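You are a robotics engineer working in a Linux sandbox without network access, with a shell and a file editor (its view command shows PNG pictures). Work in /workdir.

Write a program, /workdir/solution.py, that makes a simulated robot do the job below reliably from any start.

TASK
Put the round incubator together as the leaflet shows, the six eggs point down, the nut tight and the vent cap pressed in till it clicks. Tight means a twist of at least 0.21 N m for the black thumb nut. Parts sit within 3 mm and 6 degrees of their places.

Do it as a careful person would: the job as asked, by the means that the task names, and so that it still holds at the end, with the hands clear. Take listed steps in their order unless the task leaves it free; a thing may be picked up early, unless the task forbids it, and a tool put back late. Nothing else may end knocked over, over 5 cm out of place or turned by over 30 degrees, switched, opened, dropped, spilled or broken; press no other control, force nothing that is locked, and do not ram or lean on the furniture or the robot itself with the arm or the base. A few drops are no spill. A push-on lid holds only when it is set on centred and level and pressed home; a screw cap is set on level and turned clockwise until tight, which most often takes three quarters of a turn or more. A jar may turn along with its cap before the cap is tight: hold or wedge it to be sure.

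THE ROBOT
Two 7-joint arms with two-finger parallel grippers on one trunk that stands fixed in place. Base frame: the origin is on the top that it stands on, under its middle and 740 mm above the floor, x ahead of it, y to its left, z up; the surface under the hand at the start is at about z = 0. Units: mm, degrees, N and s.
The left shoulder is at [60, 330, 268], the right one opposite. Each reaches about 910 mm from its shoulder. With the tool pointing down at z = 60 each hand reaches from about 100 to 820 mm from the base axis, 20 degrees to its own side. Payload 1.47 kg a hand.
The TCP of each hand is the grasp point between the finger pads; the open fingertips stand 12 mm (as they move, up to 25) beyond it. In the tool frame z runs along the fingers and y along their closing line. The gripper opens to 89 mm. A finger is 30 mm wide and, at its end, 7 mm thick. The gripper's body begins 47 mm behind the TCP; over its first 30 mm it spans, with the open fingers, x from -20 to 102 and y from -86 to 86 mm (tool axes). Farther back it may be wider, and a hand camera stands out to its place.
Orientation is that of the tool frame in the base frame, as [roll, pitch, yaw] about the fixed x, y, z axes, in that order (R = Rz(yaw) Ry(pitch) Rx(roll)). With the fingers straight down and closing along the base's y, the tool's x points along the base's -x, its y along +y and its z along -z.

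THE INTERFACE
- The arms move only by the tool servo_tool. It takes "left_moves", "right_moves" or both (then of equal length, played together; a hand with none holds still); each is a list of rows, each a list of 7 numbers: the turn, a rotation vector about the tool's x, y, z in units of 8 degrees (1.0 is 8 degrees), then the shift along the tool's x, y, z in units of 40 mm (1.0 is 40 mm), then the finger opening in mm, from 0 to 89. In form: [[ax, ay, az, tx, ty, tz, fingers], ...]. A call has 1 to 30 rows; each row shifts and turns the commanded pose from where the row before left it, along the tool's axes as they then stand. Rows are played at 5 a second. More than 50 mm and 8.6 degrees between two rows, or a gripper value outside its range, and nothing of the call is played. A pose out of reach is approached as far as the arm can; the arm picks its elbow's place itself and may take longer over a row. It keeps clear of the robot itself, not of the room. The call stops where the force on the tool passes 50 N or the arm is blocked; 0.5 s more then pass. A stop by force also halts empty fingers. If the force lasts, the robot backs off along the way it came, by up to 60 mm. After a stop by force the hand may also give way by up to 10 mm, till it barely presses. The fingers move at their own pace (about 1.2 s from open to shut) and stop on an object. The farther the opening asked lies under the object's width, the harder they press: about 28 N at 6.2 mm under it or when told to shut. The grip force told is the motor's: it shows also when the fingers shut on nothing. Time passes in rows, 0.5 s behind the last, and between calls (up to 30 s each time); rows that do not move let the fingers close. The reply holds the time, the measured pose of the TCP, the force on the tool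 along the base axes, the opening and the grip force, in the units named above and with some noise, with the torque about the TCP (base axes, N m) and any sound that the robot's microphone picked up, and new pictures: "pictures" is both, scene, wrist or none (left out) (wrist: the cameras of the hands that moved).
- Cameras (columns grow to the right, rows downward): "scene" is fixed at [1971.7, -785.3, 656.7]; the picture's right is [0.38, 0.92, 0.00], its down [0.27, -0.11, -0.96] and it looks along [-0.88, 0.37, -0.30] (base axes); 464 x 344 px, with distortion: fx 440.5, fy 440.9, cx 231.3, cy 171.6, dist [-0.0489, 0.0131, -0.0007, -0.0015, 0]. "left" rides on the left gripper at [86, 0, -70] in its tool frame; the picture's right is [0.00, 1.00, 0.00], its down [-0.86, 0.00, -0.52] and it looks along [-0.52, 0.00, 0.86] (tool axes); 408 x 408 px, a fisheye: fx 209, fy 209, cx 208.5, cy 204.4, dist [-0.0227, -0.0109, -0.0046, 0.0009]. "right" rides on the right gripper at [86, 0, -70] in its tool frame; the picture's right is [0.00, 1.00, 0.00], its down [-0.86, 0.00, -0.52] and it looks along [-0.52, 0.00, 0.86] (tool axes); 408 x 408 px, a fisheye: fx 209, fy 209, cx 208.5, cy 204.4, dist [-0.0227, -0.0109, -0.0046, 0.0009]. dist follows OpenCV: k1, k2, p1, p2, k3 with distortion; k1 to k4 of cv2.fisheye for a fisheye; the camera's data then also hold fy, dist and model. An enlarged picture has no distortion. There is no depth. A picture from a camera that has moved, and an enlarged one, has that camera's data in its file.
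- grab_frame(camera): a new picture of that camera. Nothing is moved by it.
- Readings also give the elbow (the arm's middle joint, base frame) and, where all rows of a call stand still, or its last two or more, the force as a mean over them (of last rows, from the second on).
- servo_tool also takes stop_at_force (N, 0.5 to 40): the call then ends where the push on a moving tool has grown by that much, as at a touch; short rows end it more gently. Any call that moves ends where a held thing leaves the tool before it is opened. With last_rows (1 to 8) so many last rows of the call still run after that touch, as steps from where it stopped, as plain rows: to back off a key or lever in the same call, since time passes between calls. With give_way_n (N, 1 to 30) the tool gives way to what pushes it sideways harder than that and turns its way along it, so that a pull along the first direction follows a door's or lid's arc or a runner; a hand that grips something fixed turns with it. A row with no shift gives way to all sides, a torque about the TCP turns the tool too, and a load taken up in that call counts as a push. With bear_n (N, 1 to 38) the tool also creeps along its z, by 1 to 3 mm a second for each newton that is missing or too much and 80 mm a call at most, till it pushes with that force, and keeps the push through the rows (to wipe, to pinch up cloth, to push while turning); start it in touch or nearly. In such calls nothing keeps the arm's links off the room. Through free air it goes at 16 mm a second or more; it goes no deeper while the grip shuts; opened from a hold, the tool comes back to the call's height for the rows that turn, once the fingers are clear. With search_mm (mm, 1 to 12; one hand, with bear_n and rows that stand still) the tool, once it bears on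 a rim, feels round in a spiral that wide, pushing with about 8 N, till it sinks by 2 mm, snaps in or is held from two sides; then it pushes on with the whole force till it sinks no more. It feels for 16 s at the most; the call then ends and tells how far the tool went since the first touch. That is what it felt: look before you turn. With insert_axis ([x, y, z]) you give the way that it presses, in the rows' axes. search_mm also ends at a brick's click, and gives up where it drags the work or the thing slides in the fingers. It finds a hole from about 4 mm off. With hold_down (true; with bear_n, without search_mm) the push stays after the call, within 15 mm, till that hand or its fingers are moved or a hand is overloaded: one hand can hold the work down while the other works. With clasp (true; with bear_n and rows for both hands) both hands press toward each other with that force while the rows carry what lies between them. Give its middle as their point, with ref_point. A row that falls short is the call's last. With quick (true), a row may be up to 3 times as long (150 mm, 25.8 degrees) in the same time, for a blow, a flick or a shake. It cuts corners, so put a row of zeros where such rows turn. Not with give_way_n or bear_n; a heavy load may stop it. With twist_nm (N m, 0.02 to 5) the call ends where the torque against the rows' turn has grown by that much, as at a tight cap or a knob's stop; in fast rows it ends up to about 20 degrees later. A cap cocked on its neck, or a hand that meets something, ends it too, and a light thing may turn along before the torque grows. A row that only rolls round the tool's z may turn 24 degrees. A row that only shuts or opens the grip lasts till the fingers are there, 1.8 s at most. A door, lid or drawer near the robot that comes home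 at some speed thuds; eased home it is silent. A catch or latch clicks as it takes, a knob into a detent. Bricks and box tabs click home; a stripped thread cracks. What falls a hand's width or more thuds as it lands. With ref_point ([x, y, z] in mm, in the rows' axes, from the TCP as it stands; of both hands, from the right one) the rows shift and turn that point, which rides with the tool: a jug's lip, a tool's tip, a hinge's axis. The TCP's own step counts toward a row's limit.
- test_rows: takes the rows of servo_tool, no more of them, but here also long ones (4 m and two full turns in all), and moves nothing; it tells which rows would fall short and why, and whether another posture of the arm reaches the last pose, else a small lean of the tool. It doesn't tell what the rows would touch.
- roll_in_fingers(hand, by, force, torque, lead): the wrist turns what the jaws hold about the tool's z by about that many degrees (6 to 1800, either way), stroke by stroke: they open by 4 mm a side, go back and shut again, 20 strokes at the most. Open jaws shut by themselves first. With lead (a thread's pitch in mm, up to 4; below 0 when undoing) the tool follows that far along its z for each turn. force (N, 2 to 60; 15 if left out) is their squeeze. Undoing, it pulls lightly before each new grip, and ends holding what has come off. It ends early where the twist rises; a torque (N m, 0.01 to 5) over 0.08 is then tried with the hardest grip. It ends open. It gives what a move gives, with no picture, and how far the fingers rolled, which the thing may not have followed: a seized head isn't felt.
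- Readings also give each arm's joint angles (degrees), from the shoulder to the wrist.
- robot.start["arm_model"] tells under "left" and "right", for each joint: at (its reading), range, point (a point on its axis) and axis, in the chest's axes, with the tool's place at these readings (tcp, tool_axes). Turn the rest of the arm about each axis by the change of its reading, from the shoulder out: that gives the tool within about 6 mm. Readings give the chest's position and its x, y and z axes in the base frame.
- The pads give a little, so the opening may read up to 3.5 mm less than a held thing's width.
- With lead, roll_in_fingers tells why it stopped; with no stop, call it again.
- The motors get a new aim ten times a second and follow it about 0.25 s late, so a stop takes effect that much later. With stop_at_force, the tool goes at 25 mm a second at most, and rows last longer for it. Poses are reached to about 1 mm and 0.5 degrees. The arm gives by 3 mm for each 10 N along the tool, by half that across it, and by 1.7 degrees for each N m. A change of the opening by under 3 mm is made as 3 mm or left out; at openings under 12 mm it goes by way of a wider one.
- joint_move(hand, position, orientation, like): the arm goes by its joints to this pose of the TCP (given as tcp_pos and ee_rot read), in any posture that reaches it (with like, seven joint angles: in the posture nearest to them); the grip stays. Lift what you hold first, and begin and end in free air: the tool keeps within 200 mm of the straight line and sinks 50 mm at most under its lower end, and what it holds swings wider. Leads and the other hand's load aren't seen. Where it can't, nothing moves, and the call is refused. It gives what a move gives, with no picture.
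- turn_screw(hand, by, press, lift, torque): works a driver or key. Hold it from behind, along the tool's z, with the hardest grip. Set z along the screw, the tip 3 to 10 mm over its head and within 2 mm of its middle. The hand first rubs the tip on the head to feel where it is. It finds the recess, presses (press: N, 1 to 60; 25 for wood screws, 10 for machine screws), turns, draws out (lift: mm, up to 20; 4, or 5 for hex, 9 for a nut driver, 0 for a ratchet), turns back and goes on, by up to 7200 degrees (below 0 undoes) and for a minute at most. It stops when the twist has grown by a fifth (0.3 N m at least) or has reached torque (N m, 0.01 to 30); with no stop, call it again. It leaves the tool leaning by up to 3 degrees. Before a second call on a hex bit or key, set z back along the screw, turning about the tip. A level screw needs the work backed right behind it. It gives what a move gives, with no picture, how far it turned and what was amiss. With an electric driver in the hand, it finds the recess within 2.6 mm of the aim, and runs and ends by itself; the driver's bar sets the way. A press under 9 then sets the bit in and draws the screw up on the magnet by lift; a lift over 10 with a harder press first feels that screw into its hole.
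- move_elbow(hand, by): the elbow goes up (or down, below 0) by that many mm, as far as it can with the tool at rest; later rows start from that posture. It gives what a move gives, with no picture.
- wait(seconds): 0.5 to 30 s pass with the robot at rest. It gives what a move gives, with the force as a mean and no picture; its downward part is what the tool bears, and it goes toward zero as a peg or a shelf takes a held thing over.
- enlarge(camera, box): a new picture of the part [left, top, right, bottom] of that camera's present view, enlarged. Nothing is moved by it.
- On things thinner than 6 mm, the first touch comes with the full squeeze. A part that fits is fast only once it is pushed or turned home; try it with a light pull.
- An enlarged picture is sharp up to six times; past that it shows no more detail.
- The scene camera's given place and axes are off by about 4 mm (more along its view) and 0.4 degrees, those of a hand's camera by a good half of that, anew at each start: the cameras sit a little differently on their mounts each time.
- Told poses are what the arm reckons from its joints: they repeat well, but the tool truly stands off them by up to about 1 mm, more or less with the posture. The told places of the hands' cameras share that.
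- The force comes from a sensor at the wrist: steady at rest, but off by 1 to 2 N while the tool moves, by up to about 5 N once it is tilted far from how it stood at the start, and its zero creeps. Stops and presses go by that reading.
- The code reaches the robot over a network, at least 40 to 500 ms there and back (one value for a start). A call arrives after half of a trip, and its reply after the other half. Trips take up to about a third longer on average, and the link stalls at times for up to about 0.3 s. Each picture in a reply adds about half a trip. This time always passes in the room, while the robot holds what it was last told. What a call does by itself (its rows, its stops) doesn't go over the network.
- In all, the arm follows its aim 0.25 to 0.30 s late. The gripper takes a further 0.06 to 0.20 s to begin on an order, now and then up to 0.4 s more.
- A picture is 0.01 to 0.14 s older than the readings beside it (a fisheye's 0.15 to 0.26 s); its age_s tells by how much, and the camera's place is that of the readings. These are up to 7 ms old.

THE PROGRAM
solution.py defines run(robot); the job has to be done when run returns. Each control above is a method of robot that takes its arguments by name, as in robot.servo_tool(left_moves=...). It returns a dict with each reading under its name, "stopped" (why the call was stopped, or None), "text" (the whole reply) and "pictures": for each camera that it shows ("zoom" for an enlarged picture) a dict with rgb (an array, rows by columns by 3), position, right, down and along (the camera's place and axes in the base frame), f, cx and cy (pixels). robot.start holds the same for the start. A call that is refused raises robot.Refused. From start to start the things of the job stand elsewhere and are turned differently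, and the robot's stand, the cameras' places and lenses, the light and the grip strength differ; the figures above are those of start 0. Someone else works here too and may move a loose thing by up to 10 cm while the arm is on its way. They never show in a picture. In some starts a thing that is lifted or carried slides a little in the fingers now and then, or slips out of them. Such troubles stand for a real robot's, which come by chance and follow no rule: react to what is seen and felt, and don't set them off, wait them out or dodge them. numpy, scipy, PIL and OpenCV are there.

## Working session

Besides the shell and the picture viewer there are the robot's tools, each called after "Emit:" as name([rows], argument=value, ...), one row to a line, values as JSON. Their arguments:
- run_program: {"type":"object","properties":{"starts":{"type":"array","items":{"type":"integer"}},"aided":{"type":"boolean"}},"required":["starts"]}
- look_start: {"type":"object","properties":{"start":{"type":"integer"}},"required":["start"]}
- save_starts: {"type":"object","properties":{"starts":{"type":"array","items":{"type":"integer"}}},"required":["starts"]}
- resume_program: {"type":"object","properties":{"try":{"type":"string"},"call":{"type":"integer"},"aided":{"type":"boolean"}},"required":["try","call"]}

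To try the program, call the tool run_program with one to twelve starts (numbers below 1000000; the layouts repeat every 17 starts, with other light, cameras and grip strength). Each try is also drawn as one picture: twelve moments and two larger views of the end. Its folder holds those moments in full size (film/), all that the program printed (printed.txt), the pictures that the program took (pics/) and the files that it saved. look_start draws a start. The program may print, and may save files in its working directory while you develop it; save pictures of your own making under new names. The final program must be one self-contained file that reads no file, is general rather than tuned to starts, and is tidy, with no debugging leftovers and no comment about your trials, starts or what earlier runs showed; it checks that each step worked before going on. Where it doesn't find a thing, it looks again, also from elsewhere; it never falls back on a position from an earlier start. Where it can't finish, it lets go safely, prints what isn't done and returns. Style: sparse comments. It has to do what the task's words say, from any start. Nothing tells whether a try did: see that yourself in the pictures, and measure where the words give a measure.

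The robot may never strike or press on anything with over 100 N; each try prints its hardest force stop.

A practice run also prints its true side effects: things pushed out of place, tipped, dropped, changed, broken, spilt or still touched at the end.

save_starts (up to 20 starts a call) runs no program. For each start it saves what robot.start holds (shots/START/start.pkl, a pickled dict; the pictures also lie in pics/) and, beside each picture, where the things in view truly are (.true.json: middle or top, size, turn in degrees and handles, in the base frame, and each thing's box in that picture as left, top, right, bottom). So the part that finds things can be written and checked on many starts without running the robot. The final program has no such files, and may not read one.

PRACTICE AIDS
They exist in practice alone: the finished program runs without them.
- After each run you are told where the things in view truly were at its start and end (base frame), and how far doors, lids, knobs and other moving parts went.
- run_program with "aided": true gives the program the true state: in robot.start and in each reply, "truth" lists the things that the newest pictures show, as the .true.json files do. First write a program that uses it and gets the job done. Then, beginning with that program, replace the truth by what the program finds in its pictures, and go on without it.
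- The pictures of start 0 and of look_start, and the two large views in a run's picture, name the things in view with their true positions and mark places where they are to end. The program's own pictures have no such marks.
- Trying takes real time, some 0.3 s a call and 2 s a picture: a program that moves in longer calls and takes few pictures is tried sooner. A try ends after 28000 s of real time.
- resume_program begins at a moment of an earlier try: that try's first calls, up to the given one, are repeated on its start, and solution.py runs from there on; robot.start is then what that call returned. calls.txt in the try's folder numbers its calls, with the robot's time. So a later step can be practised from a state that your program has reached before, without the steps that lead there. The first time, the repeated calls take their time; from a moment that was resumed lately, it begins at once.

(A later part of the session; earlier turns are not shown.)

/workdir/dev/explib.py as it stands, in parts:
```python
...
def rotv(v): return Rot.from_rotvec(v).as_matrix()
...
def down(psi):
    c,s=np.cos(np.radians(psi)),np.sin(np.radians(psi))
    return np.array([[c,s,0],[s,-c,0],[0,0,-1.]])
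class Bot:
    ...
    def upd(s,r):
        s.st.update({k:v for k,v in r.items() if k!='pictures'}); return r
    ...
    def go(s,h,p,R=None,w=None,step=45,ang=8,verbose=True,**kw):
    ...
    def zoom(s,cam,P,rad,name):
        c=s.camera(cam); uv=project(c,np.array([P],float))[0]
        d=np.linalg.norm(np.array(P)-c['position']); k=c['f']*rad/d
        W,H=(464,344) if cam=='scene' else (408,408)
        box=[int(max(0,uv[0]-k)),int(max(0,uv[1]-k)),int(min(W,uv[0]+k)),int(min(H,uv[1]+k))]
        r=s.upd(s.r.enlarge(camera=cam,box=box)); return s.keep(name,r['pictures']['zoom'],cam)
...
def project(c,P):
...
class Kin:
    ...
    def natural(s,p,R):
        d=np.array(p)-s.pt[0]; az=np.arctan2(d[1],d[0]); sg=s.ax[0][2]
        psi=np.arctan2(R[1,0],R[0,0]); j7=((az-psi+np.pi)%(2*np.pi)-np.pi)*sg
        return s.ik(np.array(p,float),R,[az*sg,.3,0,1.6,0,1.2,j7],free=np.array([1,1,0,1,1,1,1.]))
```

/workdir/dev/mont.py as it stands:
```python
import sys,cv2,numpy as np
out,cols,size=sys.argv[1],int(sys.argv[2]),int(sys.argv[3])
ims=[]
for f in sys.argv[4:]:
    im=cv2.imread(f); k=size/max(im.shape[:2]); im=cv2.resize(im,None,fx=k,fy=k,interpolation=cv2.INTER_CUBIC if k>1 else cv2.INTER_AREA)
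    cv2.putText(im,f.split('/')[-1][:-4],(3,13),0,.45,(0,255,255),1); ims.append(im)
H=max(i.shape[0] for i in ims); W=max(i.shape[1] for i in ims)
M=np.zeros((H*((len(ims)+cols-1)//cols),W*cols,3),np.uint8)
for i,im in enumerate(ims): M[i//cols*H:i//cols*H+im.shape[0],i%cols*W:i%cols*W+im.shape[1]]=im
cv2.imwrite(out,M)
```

Emit:
run_program(starts=[12])

```text
start 12: the program ran to its end; ended at 56 s after 27 calls; force stops 0; side effects: none; picture: runs/005_start12/film.png
truly, at the start (base frame, mm): round incubator base middle [480.0, 53.0, 46.0], turned -180.0 degrees; water pot middle [713.0, 205.0, 13.0], turned -124.0 degrees; water pot middle [844.0, 64.0, 13.0], turned -106.0 degrees; water pot middle [912.0, 165.0, 13.0], turned -39.0 degrees; egg carousel middle [687.0, -21.0, 17.0], turned 91.0 degrees; hatching egg middle [394.0, 226.0, 27.0], turned -177.0 degrees; hatching egg middle [417.0, -132.0, 27.0], turned -41.0 degrees; hatching egg middle [150.0, 68.0, 31.0], turned 174.0 degrees; hatching egg middle [469.0, 219.0, 27.0], turned -76.0 degrees; hatching egg middle [500.0, -136.0, 27.0], turned -101.0 degrees; hatching egg middle [301.0, 267.0, 21.0], turned 97.0 degrees; clear dome middle [260.0, -90.0, 48.0], turned -180.0 degrees; black thumb nut middle [681.0, 310.0, 9.0], turned -74.0 degrees; vent cap middle [802.0, -194.0, 13.0], turned -138.0 degrees; leaflet middle [472.0, -308.0, 133.0], turned -178.0 degrees; hatching egg holder middle [219.0, 95.0, 13.0], turned 174.0 degrees
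truly, at the end (base frame, mm): round incubator base middle [480.0, 53.0, 46.0], turned -180.0 degrees; water pot middle [713.0, 205.0, 13.0], turned -124.0 degrees; water pot middle [844.0, 64.0, 13.0], turned -106.0 degrees; water pot middle [912.0, 165.0, 13.0], turned -39.0 degrees; egg carousel middle [687.0, -21.0, 17.0], turned 91.0 degrees; hatching egg middle [394.0, 226.0, 27.0], turned -177.0 degrees; hatching egg middle [417.0, -132.0, 27.0], turned -41.0 degrees; hatching egg middle [150.0, 68.0, 31.0], turned 174.0 degrees; hatching egg middle [469.0, 219.0, 27.0], turned -76.0 degrees; hatching egg middle [500.0, -136.0, 27.0], turned -101.0 degrees; hatching egg middle [301.0, 267.0, 21.0], turned 97.0 degrees; clear dome middle [260.0, -90.0, 48.0], turned -180.0 degrees; black thumb nut middle [681.0, 310.0, 9.0], turned -74.0 degrees; vent cap middle [802.0, -194.0, 13.0], turned -138.0 degrees; hatching egg holder middle [219.0, 95.0, 13.0], turned 174.0 degrees; leaflet middle [472.0, -308.0, 133.0], turned -178.0 degrees
[-0.1 -0.2  0.6] [-0.2 -0.2  0.4] q [11.0, -68.7, 31.8, 171.5, 30.5, 76.2, -24.9] elb [-197.0, 352.0, 416.2] F [0.1, 0.0, -0.1] w 88.8 0.0 t 35.2 None
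    pinv predicts [ 10.79 -69.06  32.21 171.68  30.84  76.17 -24.67] 6.78617489906689e-05 fk err [-0.28 -0.16  0.16]
go left [150.  70. 150.] err [-0.5 -0.4  0.1] [-0.1  0.2  0.1] q [21.0, -50.1, 48.5, 158.5, 39.3, 65.6, -31.6] elb [-143.1, 366.0, 483.1] F [0.1, 0.2, -0.2] w 88.8 0.1 t 36.8 None
    pinv predicts [ 20.52 -50.21  48.83 158.38  39.32  65.89 -31.81] 0.00010451355088858382 fk err [-0.08 -0.33  0.18]
go left [260. -90. 200.] err [ 1.6  0.4 -1.2] [ 0.1 -0.1 -0.2] q [-32.0, -18.1, 90.8, 120.0, 20.6, 61.4, -11.2] elb [10.1, 237.0, 545.9] F [0.1, 0.1, 0.2] w 88.8 0.1 t 39.2 None
    pinv predicts [-31.4  -16.02  91.04 120.12  18.42  60.88  -9.54] 0.004965459790164155 fk err [0.15 0.24 0.13]
go left [ 400. -130.  200.] err [-0.7  0.   0.7] [-0.1  0.1  0. ] q [-77.6, -36.5, 116.0, 93.0, 34.3, 72.3, -18.0] elb [65.1, 131.9, 489.9] F [0.2, 0.0, -0.1] w 88.8 0.1 t 41.5 None
    pinv predicts [-77.98 -36.7  116.26  92.67  34.2   72.46 -17.98] 0.00013326295697428328 fk err [-0.39  0.01 -0.05]
go left [480.  45. 200.] err [-0.9 -0.3  1.2] [0.1 0.  0. ] q [-76.8, -34.1, 97.9, 109.1, 36.1, 70.0, 8.7] elb [72.1, 152.9, 507.0] F [0.1, 0.1, -0.2] w 88.8 0.1 t 43.5 None
    pinv predicts [-77.04 -34.44  97.91 109.    36.59  70.     8.25] 0.0002481155399027931 fk err [-0.37  0.52 -0.69]
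go left [300. 450. 330.] err [1.8 0.1 0.8] [0.1 0.  0. ] q [-51.1, -43.5, 16.2, 134.7, 11.0, 87.6, -39.6] elb [-32.0, 192.0, 514.9] F [0.1, 0.2, -0.1] w 88.8 0.0 t 47.2 None
    pinv predicts [-50.17 -43.47  15.47 134.92  10.58  87.55 -39.29] 0.0014703253326114288 fk err [-0.54 -0.08 -0.14]
natural [ 30.51  -5.14   0.   105.87   0.    79.28  30.49] 0.007247838233597119
jm [450.0, 100.4, 329.7] [29.0, -5.3, 1.4, 106.1, 0.2, 79.1, 30.4] 50.4 None ['t: 50.4']
go left [300.   0. 330.] err [ 0.3 -0.3  1. ] [-0.1  0.1  0. ] q [37.2, -14.3, 14.6, 114.4, 3.6, 79.3, 50.8] elb [34.1, 333.0, 564.9] F [0.0, 0.1, -0.2] w 88.8 0.0 t 53.0 None
    pinv predicts [ 37.96 -14.26  13.94 114.58   3.46  79.3   50.82] 9.365443349458808e-05 fk err [ 0.2  -0.3   0.33]
go left [200. 100. 200.] err [0.  0.  0.1] [ 0.1  0.1 -0.1] q [36.7, -42.5, 19.7, 155.4, 14.3, 66.1, 85.7] elb [-79.9, 411.9, 517.0] F [0.0, 0.1, -0.1] w 88.8 0.1 t 55.3 None
    pinv predicts [ 35.96 -42.76  20.24 155.48  14.88  66.21  84.97] 8.084438836610841e-05 fk err [ 0.02 -0.36  0.12]
```

```bash
cd /workdir/runs/005_start12; head -30 printed.txt; python3 /workdir/dev/mont.py /tmp/m.png 3 500 f0.png f1.png f2.png pole0.png pole1.png pole2.png s0.png
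```

```text
[416.89 200.42 283.99] [417.  200.5 283.9] [  51.9  -21.7  -27.4  126.6  -10.2   73.2 -150.8]
[ 448.61 -109.34  330.02] [ 449.2 -109.3  330.1] [ -48.6   51.4  113.9  103.2  -46.3   99.5 -113.1]
natural [-26.55 -41.35   0.   135.22  -0.    86.15 -26.57] 0.016887117747945237
jm [299.7, 450.6, 329.5] [-25.5, -41.6, -0.9, 135.5, -0.4, 86.0, -25.9] 3.2 None ['t: 3.2']
natural [-13.56 -32.54   0.   118.11   0.    94.42 -13.53] 0.0002908633575541271
jm [349.6, -399.8, 399.9] [-13.0, -32.6, -0.3, 118.2, -0.3, 94.4, -13.3] 6.9 None ['t: 6.9']
go left [480.  45. 200.] err [-1.6  0.6 -0.4] [ 0.2 -0.1 -0.2] q [-8.5, 11.9, 45.6, 111.2, -9.8, 61.0, 41.5] elb [160.9, 307.1, 547.0] F [0.1, 0.1, 0.0] w 88.8 0.0 t 10.5 None
    pinv predicts [-11.82  12.88  49.34 110.91 -11.14  61.09  42.21] 0.0037968092651445547 fk err [ 0.13  0.41 -0.29]
go left [480.  45. 200.] err [ 0.5 -1.  -0.4] [ 0.  -0.1  0.2] q [-20.3, 16.3, 59.5, 110.5, -16.0, 62.0, -44.4] elb [176.8, 324.9, 542.1] F [0.1, 0.1, -0.1] w 88.8 0.1 t 14.3 None
    pinv predicts [-19.03  15.33  57.71 110.75 -14.7   61.73 -45.2 ] 0.037014049351405655 fk err [-0.12 -0.11  0.2 ]
go left [480.  45. 200.] err [-0.2  0.  -1. ] [0.2 0.1 0.2] q [-32.3, 26.9, 75.9, 110.0, -28.5, 65.8, -115.7] elb [209.0, 363.9, 524.0] F [-0.1, 0.1, -0.5] w 88.8 0.2 t 17.0 None
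    pinv predicts [ -31.24   25.25   74.31  109.95  -26.86   65.35 -116.59] 9.039943495155157e-05 fk err [ 0.16  0.43 -0.25]
go left [480.  45. 200.] err [-0.3  0.3  0.2] [-0.3  0.1 -0.1] q [-16.4, 14.1, 54.4, 110.9, -12.7, 61.4, -16.6] elb [168.9, 317.0, 545.0] F [0.1, 0.3, -0.2] w 88.8 0.1 t 20.4 None
    pinv predicts [-17.51  14.71  55.9  110.78 -13.84  61.56 -15.83] 9.339822608002425e-05 fk err [-0.04  0.09  0.06]
go left [480.  45. 200.] err [0.1 0.3 0.7] [-0.   0.2  0. ] q [-1.0, 10.7, 37.4, 111.0, -7.6, 60.7, 99.7] elb [156.0, 299.8, 548.1] F [0.2, 0.1, 0.3] w 88.8 0.1 t 24.1 None
    pinv predicts [ -3.18  11.06  39.75 111.03  -8.08  60.67 100.  ] 0.021884946898830308 fk err [ 0.06  0.02 -0.24]
go left [480.  45. 200.] err [0.1 0.4 0.2] [-0.   0.2  0.1] q [2.4, 10.4, 33.7, 110.9, -6.7, 60.7, 159.0] elb [154.0, 296.8, 548.0] F [0.2, 0.0, 0.0] w 88.8 0.0 t 26.3 None
    pinv predicts [  4.01  10.08  31.96 111.1   -6.11  60.47 158.57] 0.008237262673975987 fk err [ 0.44  0.02 -0.12]
go left [700. 200. 150.] err [ 0.1 -0.7  1. ] [ 0.  -0.1  0.2] q [-10.3, 45.7, 34.8, 70.5, -25.5, 71.3, 54.2] elb [300.9, 343.1, 441.9] F [0.1, 0.2, 0.0] w 88.8 0.2 t 29.4 None
    pinv predicts [-10.36  45.73  34.81  70.67 -25.58  71.12  54.31] 0.002066232405665204 fk err [-0.08  0.39  0.16]
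go left [700. 200. 150.] err [ 0.   0.5 -0.3] [ 0.   0.2 -0.1] q [-13.8, 47.5, 40.9, 70.8, -30.5, 72.2, 26.8] elb [304.0, 355.0, 437.0] F [-0.1, 0.0, 0.0] w 88.8 0.1 t 30.8 None
    pinv predicts [-13.03  47.3   39.73  70.37 -29.54  72.28  26.14] 0.00568867164408666 fk err [-0.53 -0.49 -0.33]
go left [300. 200. 150.] err [ 0.2  0.  -1.3] [ 0.   0.3 -0.4] q [-15.4, -46.5, 43.7, 159.7, 34.4, 62.1, 0.6] elb [-110.0, 245.2, 497.0] F [0.1, 0.0, 0.0] w 88.8 0.0 t 33.4 None
    pinv predicts [-16.59 -46.94  44.3  159.26  34.92  63.05  -0.5 ] 0.005257017319849356 fk err [-0.53 -0.42 -0.13]
go left [200. 200. 150.] err [-0.1 -0.2  0.6] [-0.2 -0.2  0.4] q [11.0, -68.7, 31.8, 171.5, 30.5, 76.2, -24.9] elb [-197.0, 352.0, 416.2] F [0.1, 0.0, -0.1] w 88.8 0.0 t 35.2 None
    pinv predicts [ 10.79 -69.06  32.21 171.68  30.84  76.17 -24.67] 6.78617489906689e-05 fk err [-0.28 -0.16  0.16]
go left [150.  70. 150.] err [-0.5 -0.4  0.1] [-0.1  0.2  0.1] q [21.0, -50.1, 48.5, 158.5, 39.3, 65.6, -31.6] elb [-143.1, 366.0, 483.1] F [0.1, 0.2, -0.2] w 88.8 0.1 t 36.8 None
    pinv predicts [ 20.52 -50.21  48.83 158.38  39.32  65.89 -31.81] 0.00010451355088858382 fk err [-0.08 -0.33  0.18]
go left [260. -90. 200.] err [ 1.6  0.4 -1.2] [ 0.1 -0.1 -0.2] q [-32.0, -18.1, 90.8, 120.0, 20.6, 61.4, -11.2] elb [10.1, 237.0, 545.9] F [0.1, 0.1, 0.2] w 88.8 0.1 t 39.2 None
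    pinv predicts [-31.4  -16.02  91.04 120.12  18.42  60.88  -9.54] 0.004965459790164155 fk err [0.15 0.24 0.13]
```

View /tmp/m.png

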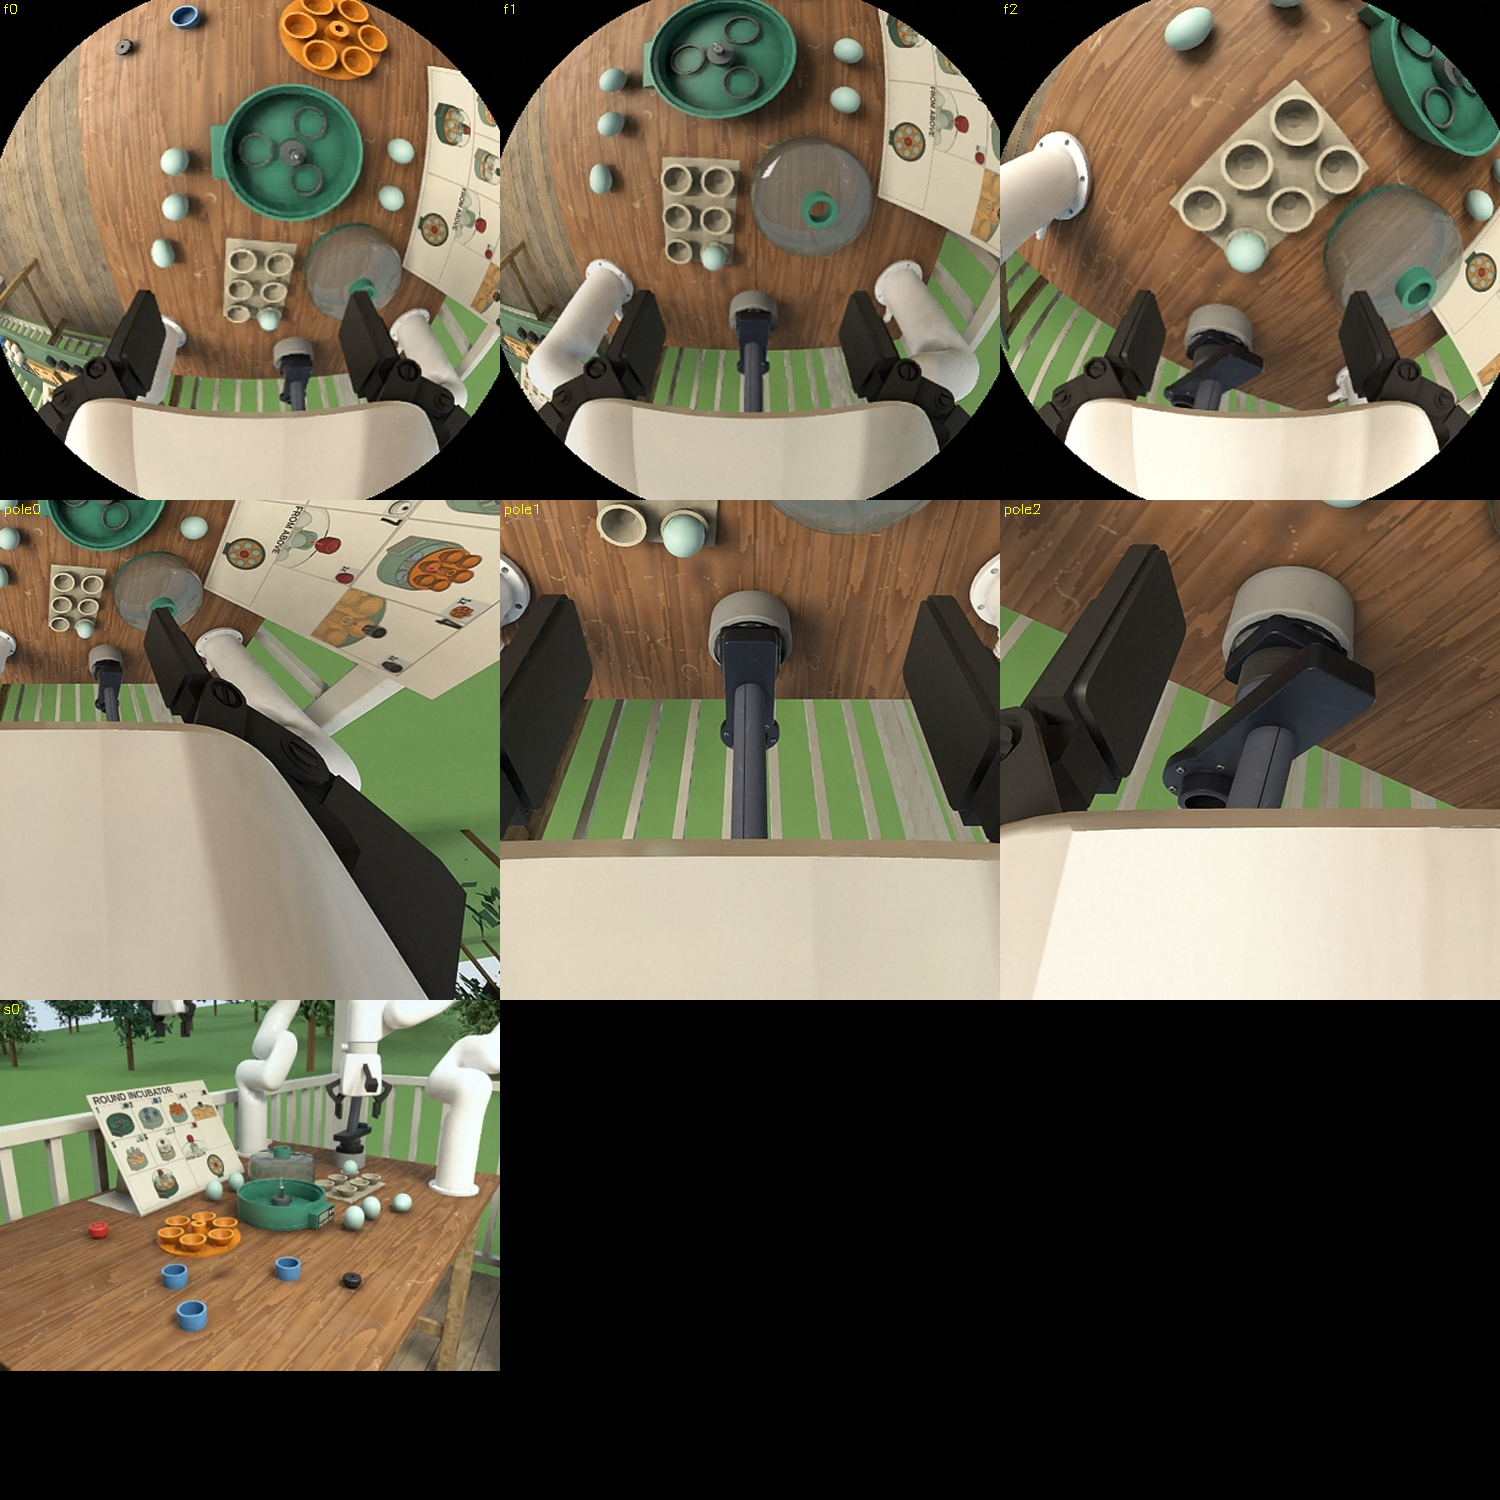

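```bash
cd /workdir/dev; cat >> explib.py <<'E'
def mk(robot):
    b=Bot(robot); b.K={h:Kin(robot.start['arm_model'][h],robot.start) for h in('left','right')} if 'arm_model' in robot.start else None
    def jm(h,p,R):
        q,e=b.K[h].natural(p,R)
        r=b.upd(robot.joint_move(hand=h,position=list(map(float,p)),orientation=Rot.from_matrix(R).as_euler('xyz',degrees=True).tolist(),like=np.degrees(q).tolist()))
        print('jm',b.st[h+'_tcp_pos'],b.st[h+'_joint angles'],b.st['t'],r['stopped'])
    b.jm=jm
    def az(h,p): return np.degrees(np.arctan2(p[1]-(330 if h=='left' else -330),p[0]-60))
    b.az=az
    def thing(name,i=0): return [t for t in robot.start['truth'] if t['name']==name][i]
    b.thing=thing
    return b
E
cat > e3.py <<'E'
def run(robot):
    b=mk(robot)
    b.jm('right',[350,-400,400],down(0))
    b.jm('left',[400,250,300],down(-10))
    h='left'
    def tour(name,P,z,rad,mid,angs=(-120,-40,40,120),extra=None):
        a=b.az(h,P)
        b.go(h,[P[0],P[1],200],down(a),verbose=False)
        b.go(h,[P[0],P[1],z],down(a),verbose=False)
        for i,d in enumerate(angs):
            b.go(h,[P[0],P[1],z],down(a+d),verbose=False); b.upd(robot.wait(seconds=.5))
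            b.zoom(h,[P[0],P[1],mid],rad,f'{name}_{i}')
            if extra: extra(i)
        b.go(h,[P[0],P[1],200],down(a),verbose=False)
        b.zoom('scene',[P[0],P[1],mid],rad,f'{name}_s')
    B=[430,45]
    tour('baseH',B,230,125,40)
    tour('base',B,135,110,40,extra=lambda i:b.zoom(h,[B[0],B[1],65],35,f'shaft_{i}'))
    b.zoom('scene',[B[0],B[1],65],40,f'shaft_s')
    tour('pot',[456,252],90,32,12)
    tour('egg',[356,300],95,38,27)
    tour('cap',[598,79],110,30,13)
    tour('nut',[659,75],80,26,9)
    tour('dome',[210,-98],170,120,50,extra=lambda i:b.zoom(h,[210,-98,85],35,f'collar_{i}'))
    b.zoom('scene',[210,-98,85],40,f'collar_s')
    tour('holder',[195,100],150,120,15,angs=(-60,60))
    b.jm('left',[300,450,330],down(0))
    h='right'
    b.jm(h,[550,-100,330],down(20))
    tour('baseR',B,170,110,40)
    tour('car',[657,-79],120,100,20,extra=lambda i:b.zoom(h,[657,-79,30],26,f'hub_{i}'))
    b.zoom('scene',[657,-79,20],40,f'hub_s')
E
cat explib.py e3.py > ../solution.py
```

```text
(no output)
```

Emit:
run_program(starts=[4], aided=true)

```text
start 4: the program ran to its end; ended at 245 s after 173 calls; force stops 0; side effects: none; picture: runs/006_start4/film.png
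truly, at the start (base frame, mm): round incubator base middle [430.0, 53.0, 46.0], turned -180.0 degrees; water pot middle [456.0, 252.0, 13.0], turned 32.0 degrees; water pot middle [797.0, 97.0, 13.0], turned -179.0 degrees; water pot middle [871.0, 164.0, 13.0], turned -24.0 degrees; egg carousel middle [657.0, -79.0, 17.0], turned 175.0 degrees; hatching egg middle [429.0, -134.0, 27.0], turned 58.0 degrees; hatching egg middle [215.0, 322.0, 27.0], turned 36.0 degrees; hatching egg middle [129.0, 67.0, 31.0], turned 180.0 degrees; hatching egg middle [378.0, 215.0, 27.0], turned -148.0 degrees; hatching egg middle [356.0, 300.0, 27.0], turned 61.0 degrees; hatching egg middle [55.0, 91.0, 27.0], turned -169.0 degrees; clear dome middle [210.0, -98.0, 48.0], turned -174.0 degrees; black thumb nut middle [659.0, 75.0, 9.0], turned -3.0 degrees; vent cap middle [598.0, 79.0, 13.0], turned -73.0 degrees; leaflet middle [430.0, -319.0, 133.0], turned -180.0 degrees; hatching egg holder middle [195.0, 100.0, 13.0], turned 180.0 degrees
truly, at the end (base frame, mm): round incubator base middle [430.0, 53.0, 46.0], turned -180.0 degrees; water pot middle [456.0, 252.0, 13.0], turned 32.0 degrees; water pot middle [797.0, 97.0, 13.0], turned -179.0 degrees; water pot middle [871.0, 164.0, 13.0], turned -24.0 degrees; egg carousel middle [657.0, -79.0, 17.0], turned 175.0 degrees; hatching egg middle [429.0, -134.0, 27.0], turned 58.0 degrees; hatching egg middle [215.0, 322.0, 27.0], turned 36.0 degrees; hatching egg middle [129.0, 67.0, 31.0], turned 180.0 degrees; hatching egg middle [378.0, 215.0, 27.0], turned -148.0 degrees; hatching egg middle [356.0, 300.0, 27.0], turned 61.0 degrees; hatching egg middle [55.0, 91.0, 27.0], turned -169.0 degrees; clear dome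 middle [210.0, -98.0, 48.0], turned -174.0 degrees; black thumb nut middle [659.0, 75.0, 9.0], turned -3.0 degrees; vent cap middle [598.0, 79.0, 13.0], turned -73.0 degrees; leaflet middle [430.0, -319.0, 133.0], turned -180.0 degrees
jm [349.2, -399.9, 400.2] [-11.5, -32.7, -1.5, 118.2, -0.5, 94.4, -12.7] 3.3 None
jm [399.9, 250.0, 299.8] [13.1, -25.4, 0.2, 129.6, -0.1, 75.7, 3.2] 6.9 None
jm [300.7, 450.9, 330.6] [-25.5, -41.5, -0.9, 135.3, -0.4, 85.9, -26.2] 194.0 None
jm [549.4, -98.5, 329.4] [25.5, 13.1, -0.3, 84.0, 0.2, 83.3, 5.2] 195.7 None
```

```bash
cd /workdir/runs/006_start4; python3 /workdir/dev/mont.py /tmp/m.png 4 400 pot_0.png pot_s.png egg_0.png egg_s.png cap_0.png cap_s.png nut_0.png nut_s.png collar_1.png collar_s.png hub_1.png hub_s.png shaft_1.png shaft_s.png car_1.png car_s.png;  python3 /workdir/dev/mont.py /tmp/m2.png 3 500 dome_0.png dome_1.png dome_s.png base_1.png baseH_1.png base_s.png holder_0.png holder_s.png car_2.png
```

```text
(no output)
```

View /tmp/m.png

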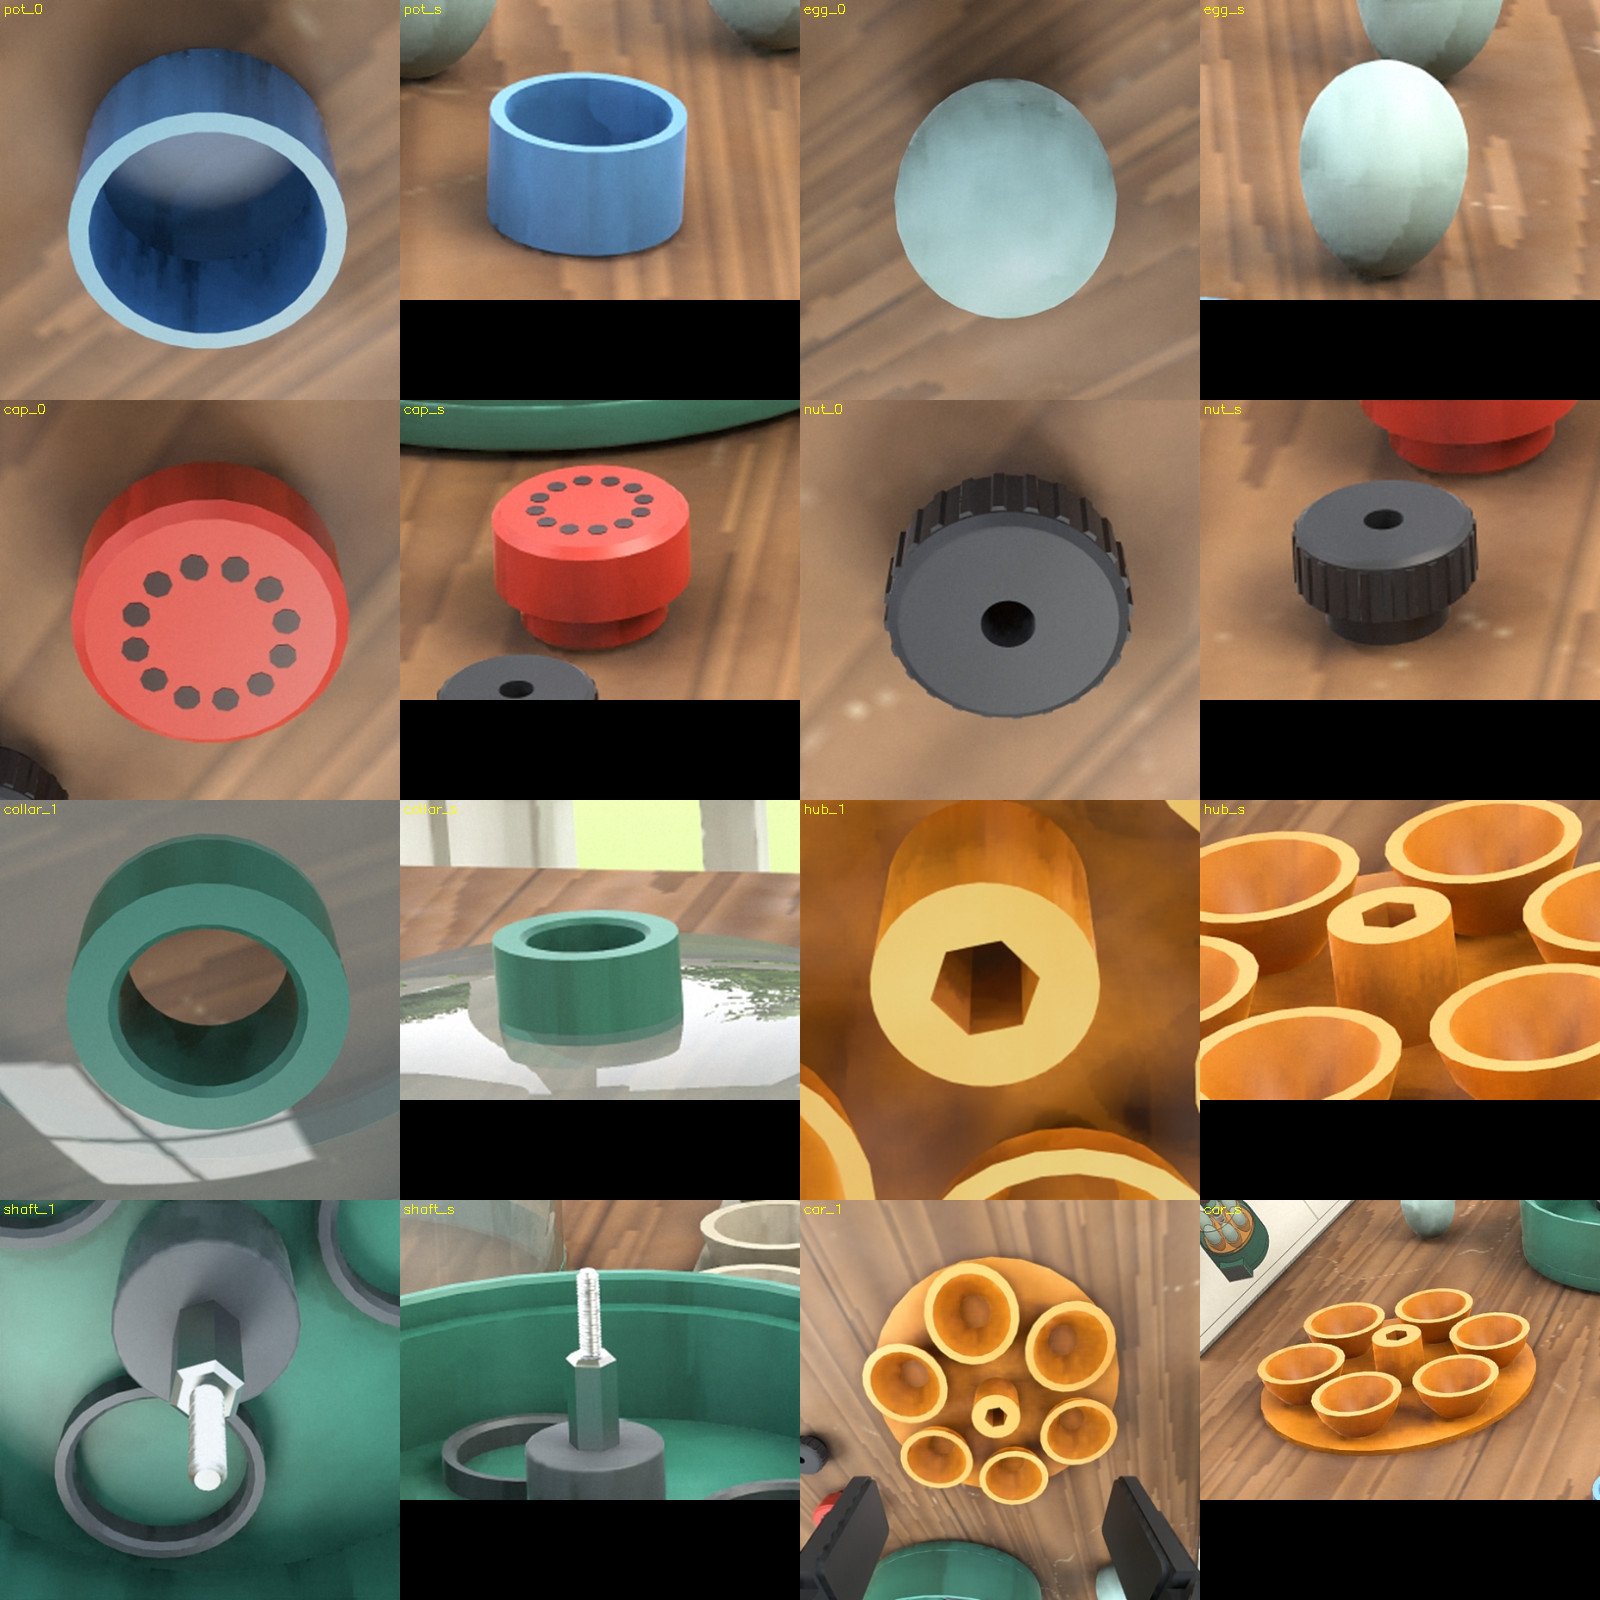

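View /tmp/m2.png

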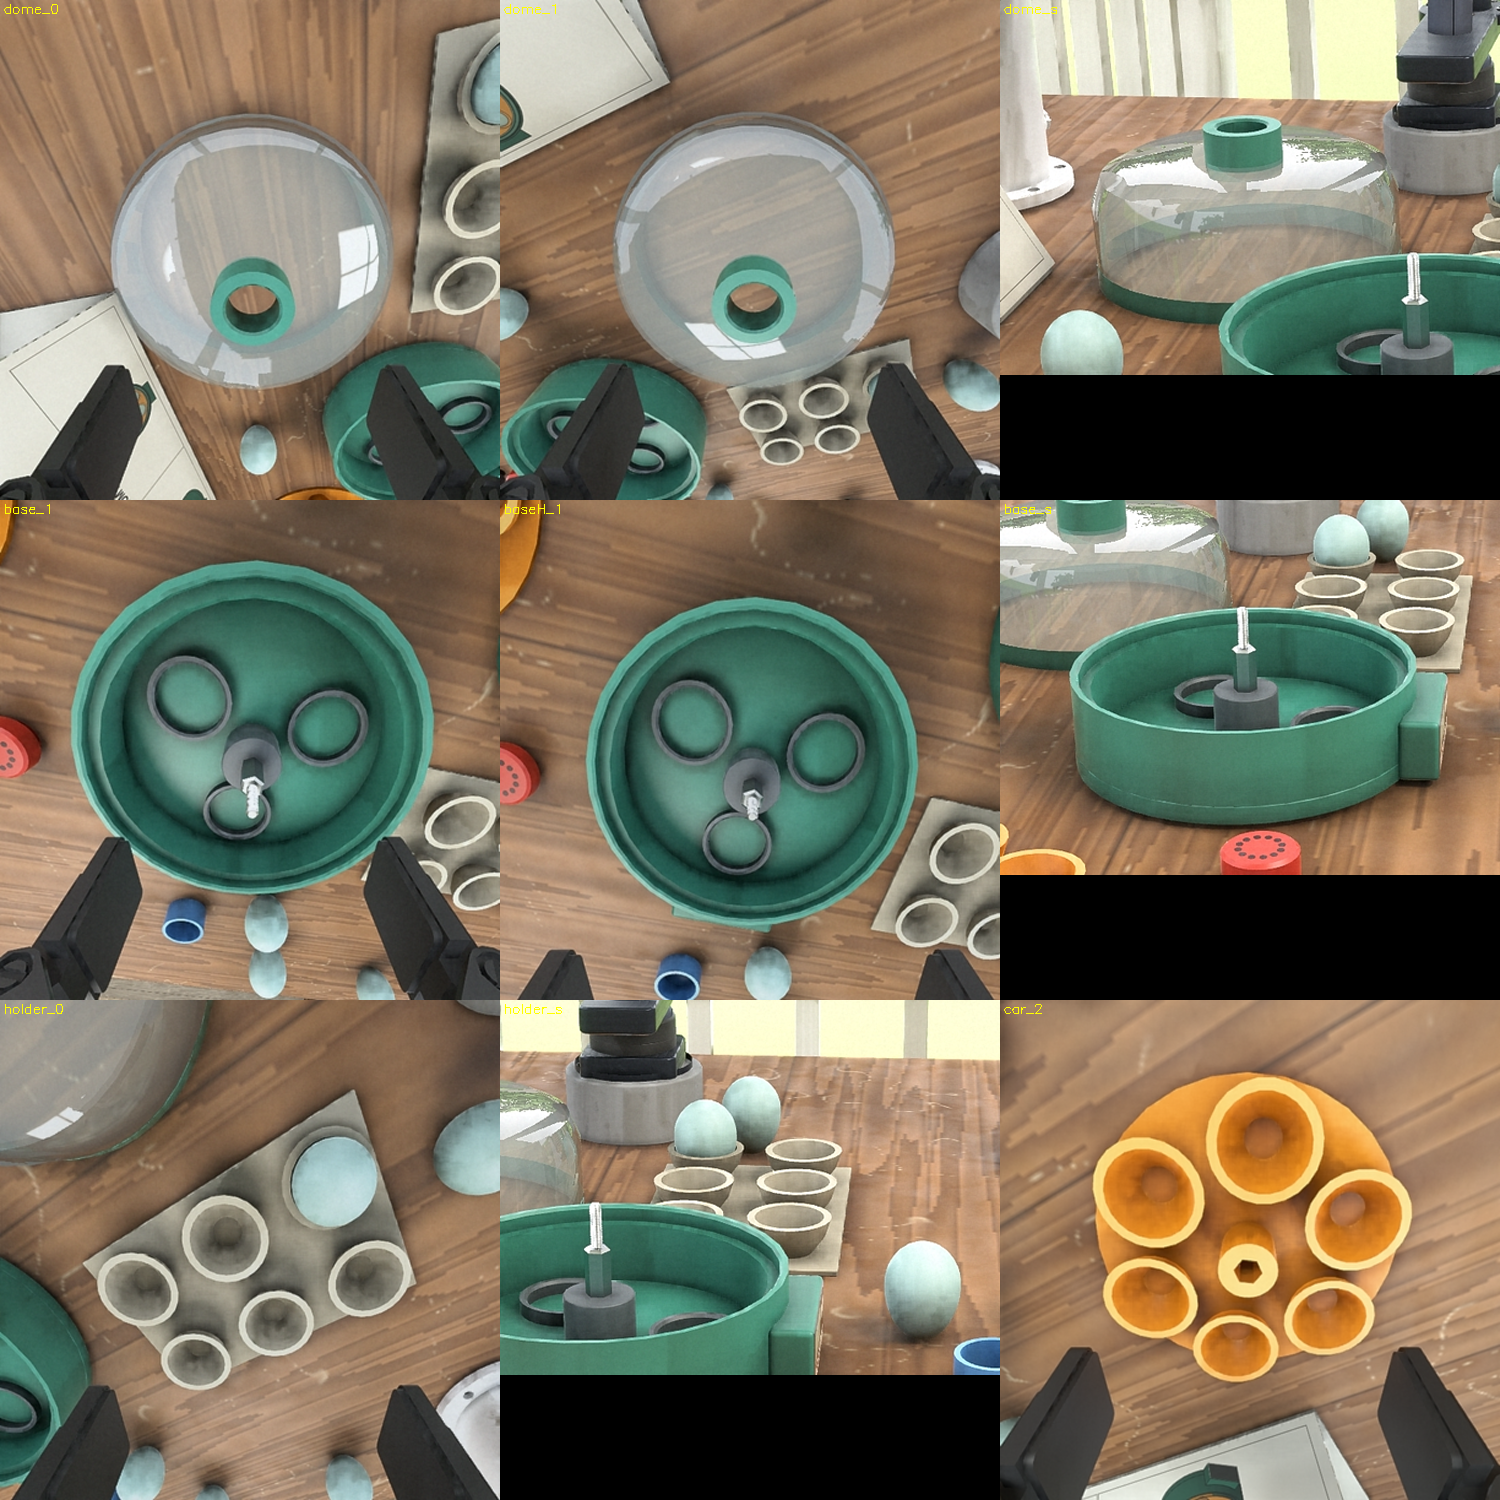

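```bash
cd /workdir/dev; cat > meas.py <<'E'
from explib import *
def load(f):
    d=pickle.load(open(f+'.pkl','rb')); d['img']=cv2.GaussianBlur(d['rgb'].astype(np.float32),(0,0),.7); return d
def fixcam(c,fx):
    R=np.array([c['right'],c['down'],c['along']]).T
    R2=R@rotv(np.radians(fx[3:6])); d=dict(c); d['position']=c['position']+R@fx[:3]; d['right'],d['down'],d['along']=R2.T; return d
def circ(c,r,z,n=72,a0=0,a1=360):
    a=np.radians(np.linspace(a0,a1,n,endpoint=False)); return np.c_[c[0]+r*np.cos(a),c[1]+r*np.sin(a),np.full(n,z)], np.c_[-np.sin(a),np.cos(a),0*a]
def seg(A,B,n=6):
    t=np.linspace(.2,.8,n)[:,None]; A=np.array(A);B=np.array(B); return A+(B-A)*t, np.tile((B-A)/np.linalg.norm(B-A),(n,1))
def poly(c,r,z,a,k=6):
    V=[[c[0]+r*np.cos(np.radians(a+360/k*i)),c[1]+r*np.sin(np.radians(a+360/k*i)),z] for i in range(k+1)]
    S=[seg(V[i],V[i+1]) for i in range(k)]; return np.vstack([s[0] for s in S]),np.vstack([s[1] for s in S])
def edges(img,uv,n,w):
    s=np.arange(-w-1,w+1.01,.5); X=(uv[:,None]+n[:,None]*s[None,:,None]).astype(np.float32)
    pr=cv2.remap(img,X[...,0],X[...,1],cv2.INTER_LINEAR,borderMode=cv2.BORDER_REPLICATE)
    g=np.linalg.norm(pr[:,2:]-pr[:,:-2],axis=2); s=s[1:-1]
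    pk=(g[:,1:-1]>=g[:,:-2])&(g[:,1:-1]>g[:,2:])
    k=np.argmax(g[:,1:-1]*pk*np.exp(-.5*(s[1:-1]/w*1.3)**2),1)+1; i=np.arange(len(k))
    a,b,c=g[i,k-1],g[i,k],g[i,k+1]; off=s[k]+.25*(a-c)/np.minimum(a-2*b+c,-1e-6)
    ok=pk.any(1)&(b>4)&(uv[:,0]>2)&(uv[:,1]>2)&(uv[:,0]<img.shape[1]-3)&(uv[:,1]<img.shape[0]-3)
    return off,ok
def bundle(views,model,par,free,widths=(2.,1.2,.8,.6,.5),show=None):
    # model(par,view)->list of (P,T)
    def cam(p,v): return fixcam(v,np.array([p.get(v['hand']+str(i),0) for i in range(6)]))
    par=dict(par)
    for k in free: par.setdefault(k,0.)
    for wmm in widths:
        obs=[]
        for v in views:
            c=cam(par,v); M=model(par,v); P=np.vstack([m[0] for m in M]);T=np.vstack([m[1] for m in M])
            uv=project(c,P); t=project(c,P+.01*T)-uv; n=np.c_[t[:,1],-t[:,0]]; n/=np.linalg.norm(n,axis=1)[:,None]
            sc=c['f']/np.linalg.norm(P.mean(0)-c['position'])
            off,ok=edges(v['img'],uv,n,max(1.5,round(wmm*sc*2)/2)); obs.append((uv+n*off[:,None],n,ok,sc))
        def res(p):
            return [((project(cam(p,v),np.vstack([m[0] for m in model(p,v)]))-o[0])*o[1]).sum(1)[o[2]]/o[3]**.5/2 for v,o in zip(views,obs)]
        for it in range(2):
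            r=np.concatenate(res(par)); J=np.array([(np.concatenate(res({**par,k:par[k]+.01}))-r)/.01 for k in free]).T
            d=np.zeros(len(free))
            for _ in range(8):
                w=1/(1+((r+J@d)/(.25*wmm))**2)
                d=-np.linalg.solve(J.T@(J*w[:,None])+1e-3*np.eye(len(free)),J.T@(w*r))
            for k,x in zip(free,d): par[k]+=x
    print({k:round(float(par[k]),2) for k in free}); print('med res',[round(float(np.median(abs(x))),2) for x in res(par)])
    if show: draw(views,model,par,show)
    return par
def draw(views,model,par,show,cols=3,k=1.3):
    ims=[]
    for v in views:
        c=fixcam(v,np.array([par.get(v['hand']+str(i),0) for i in range(6)]))
        im=np.zeros((int(408*k)+1,int(464*k)+1,3),np.uint8); a=cv2.resize(v['rgb'][...,::-1],None,fx=k,fy=k,interpolation=cv2.INTER_CUBIC); im[:a.shape[0],:a.shape[1]]=a
        for m in model(par,v):
            for u in project(c,m[0]):
                u=(u+.5)*k-.5; cv2.circle(im,(int(u[0]*16),int(u[1]*16)),12,(255,0,255),-1,cv2.LINE_AA,4)
        ims.append(im)
    while len(ims)%cols: ims.append(ims[0]*0)
    cv2.imwrite(show,np.vstack([np.hstack(ims[i:i+cols]) for i in range(0,len(ims),cols)]))
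def back(c,uv,z):
    d=np.array(c['along'])+np.array(c['right'])*(uv[0]-c['cx'])/c['f']+np.array(c['down'])*(uv[1]-c['cy'])/c['f']
    return c['position']+d*(z-c['position'][2])/d[2]
E
cat > m1.py <<'E'
from meas import *
D='/workdir/runs/006_start4/'
V=[load(D+f'pot_{i}') for i in range(4)]
L=['left%d'%i for i in range(6)]
def pot(p,v): return [circ((p['px'],p['py']),p['pro'],p['pz']),circ((p['px'],p['py']),p['pri'],p['pz'])]
par=dict(px=456,py=252,pro=21,pri=18,pz=25)
par=bundle(V,pot,par,['px','py','left0','left1'],widths=(3,3,2,1.5))
par=bundle(V,pot,par,['px','py','left0','left1','left2','pri'],show='/tmp/m.png')
pickle.dump(par,open('/tmp/par1.pkl','wb'))
VB=[load(D+f'base_{i}') for i in range(4)]+[load(D+f'baseH_{i}') for i in range(4)]
def base(p,v):
    c=(p['bx'],p['by']); M=[circ(c,p['bro'],p['bz'],144),circ(c,p['bri'],p['bz'],144),circ(c,p['hr'],p['hz'])]
    for k in range(3):
        a=np.radians(p['ba']+120*k); q=(c[0]+p['rr']*np.cos(a),c[1]+p['rr']*np.sin(a)); M+=[circ(q,p['rro'],p['rz']),circ(q,p['rri'],p['rz'])]
    return M
par.update(bx=430,by=45,bro=100,bri=95.5,bz=58,hr=16,hz=42,ba=90,rr=52,rro=25,rri=22,rz=16)
draw(VB[:3]+VB[4:7],base,par,'/tmp/m2.png')
E
python3 m1.py
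```

```text
{'px': 457.17, 'py': 253.02, 'left0': -1.14, 'left1': 1.52}
med res [0.34, 0.36, 0.4, 0.37]
{'px': 457.06, 'py': 253.04, 'left0': -1.12, 'left1': 1.58, 'left2': 2.92, 'pri': 17.92}
med res [0.13, 0.07, 0.04, 0.06]
```

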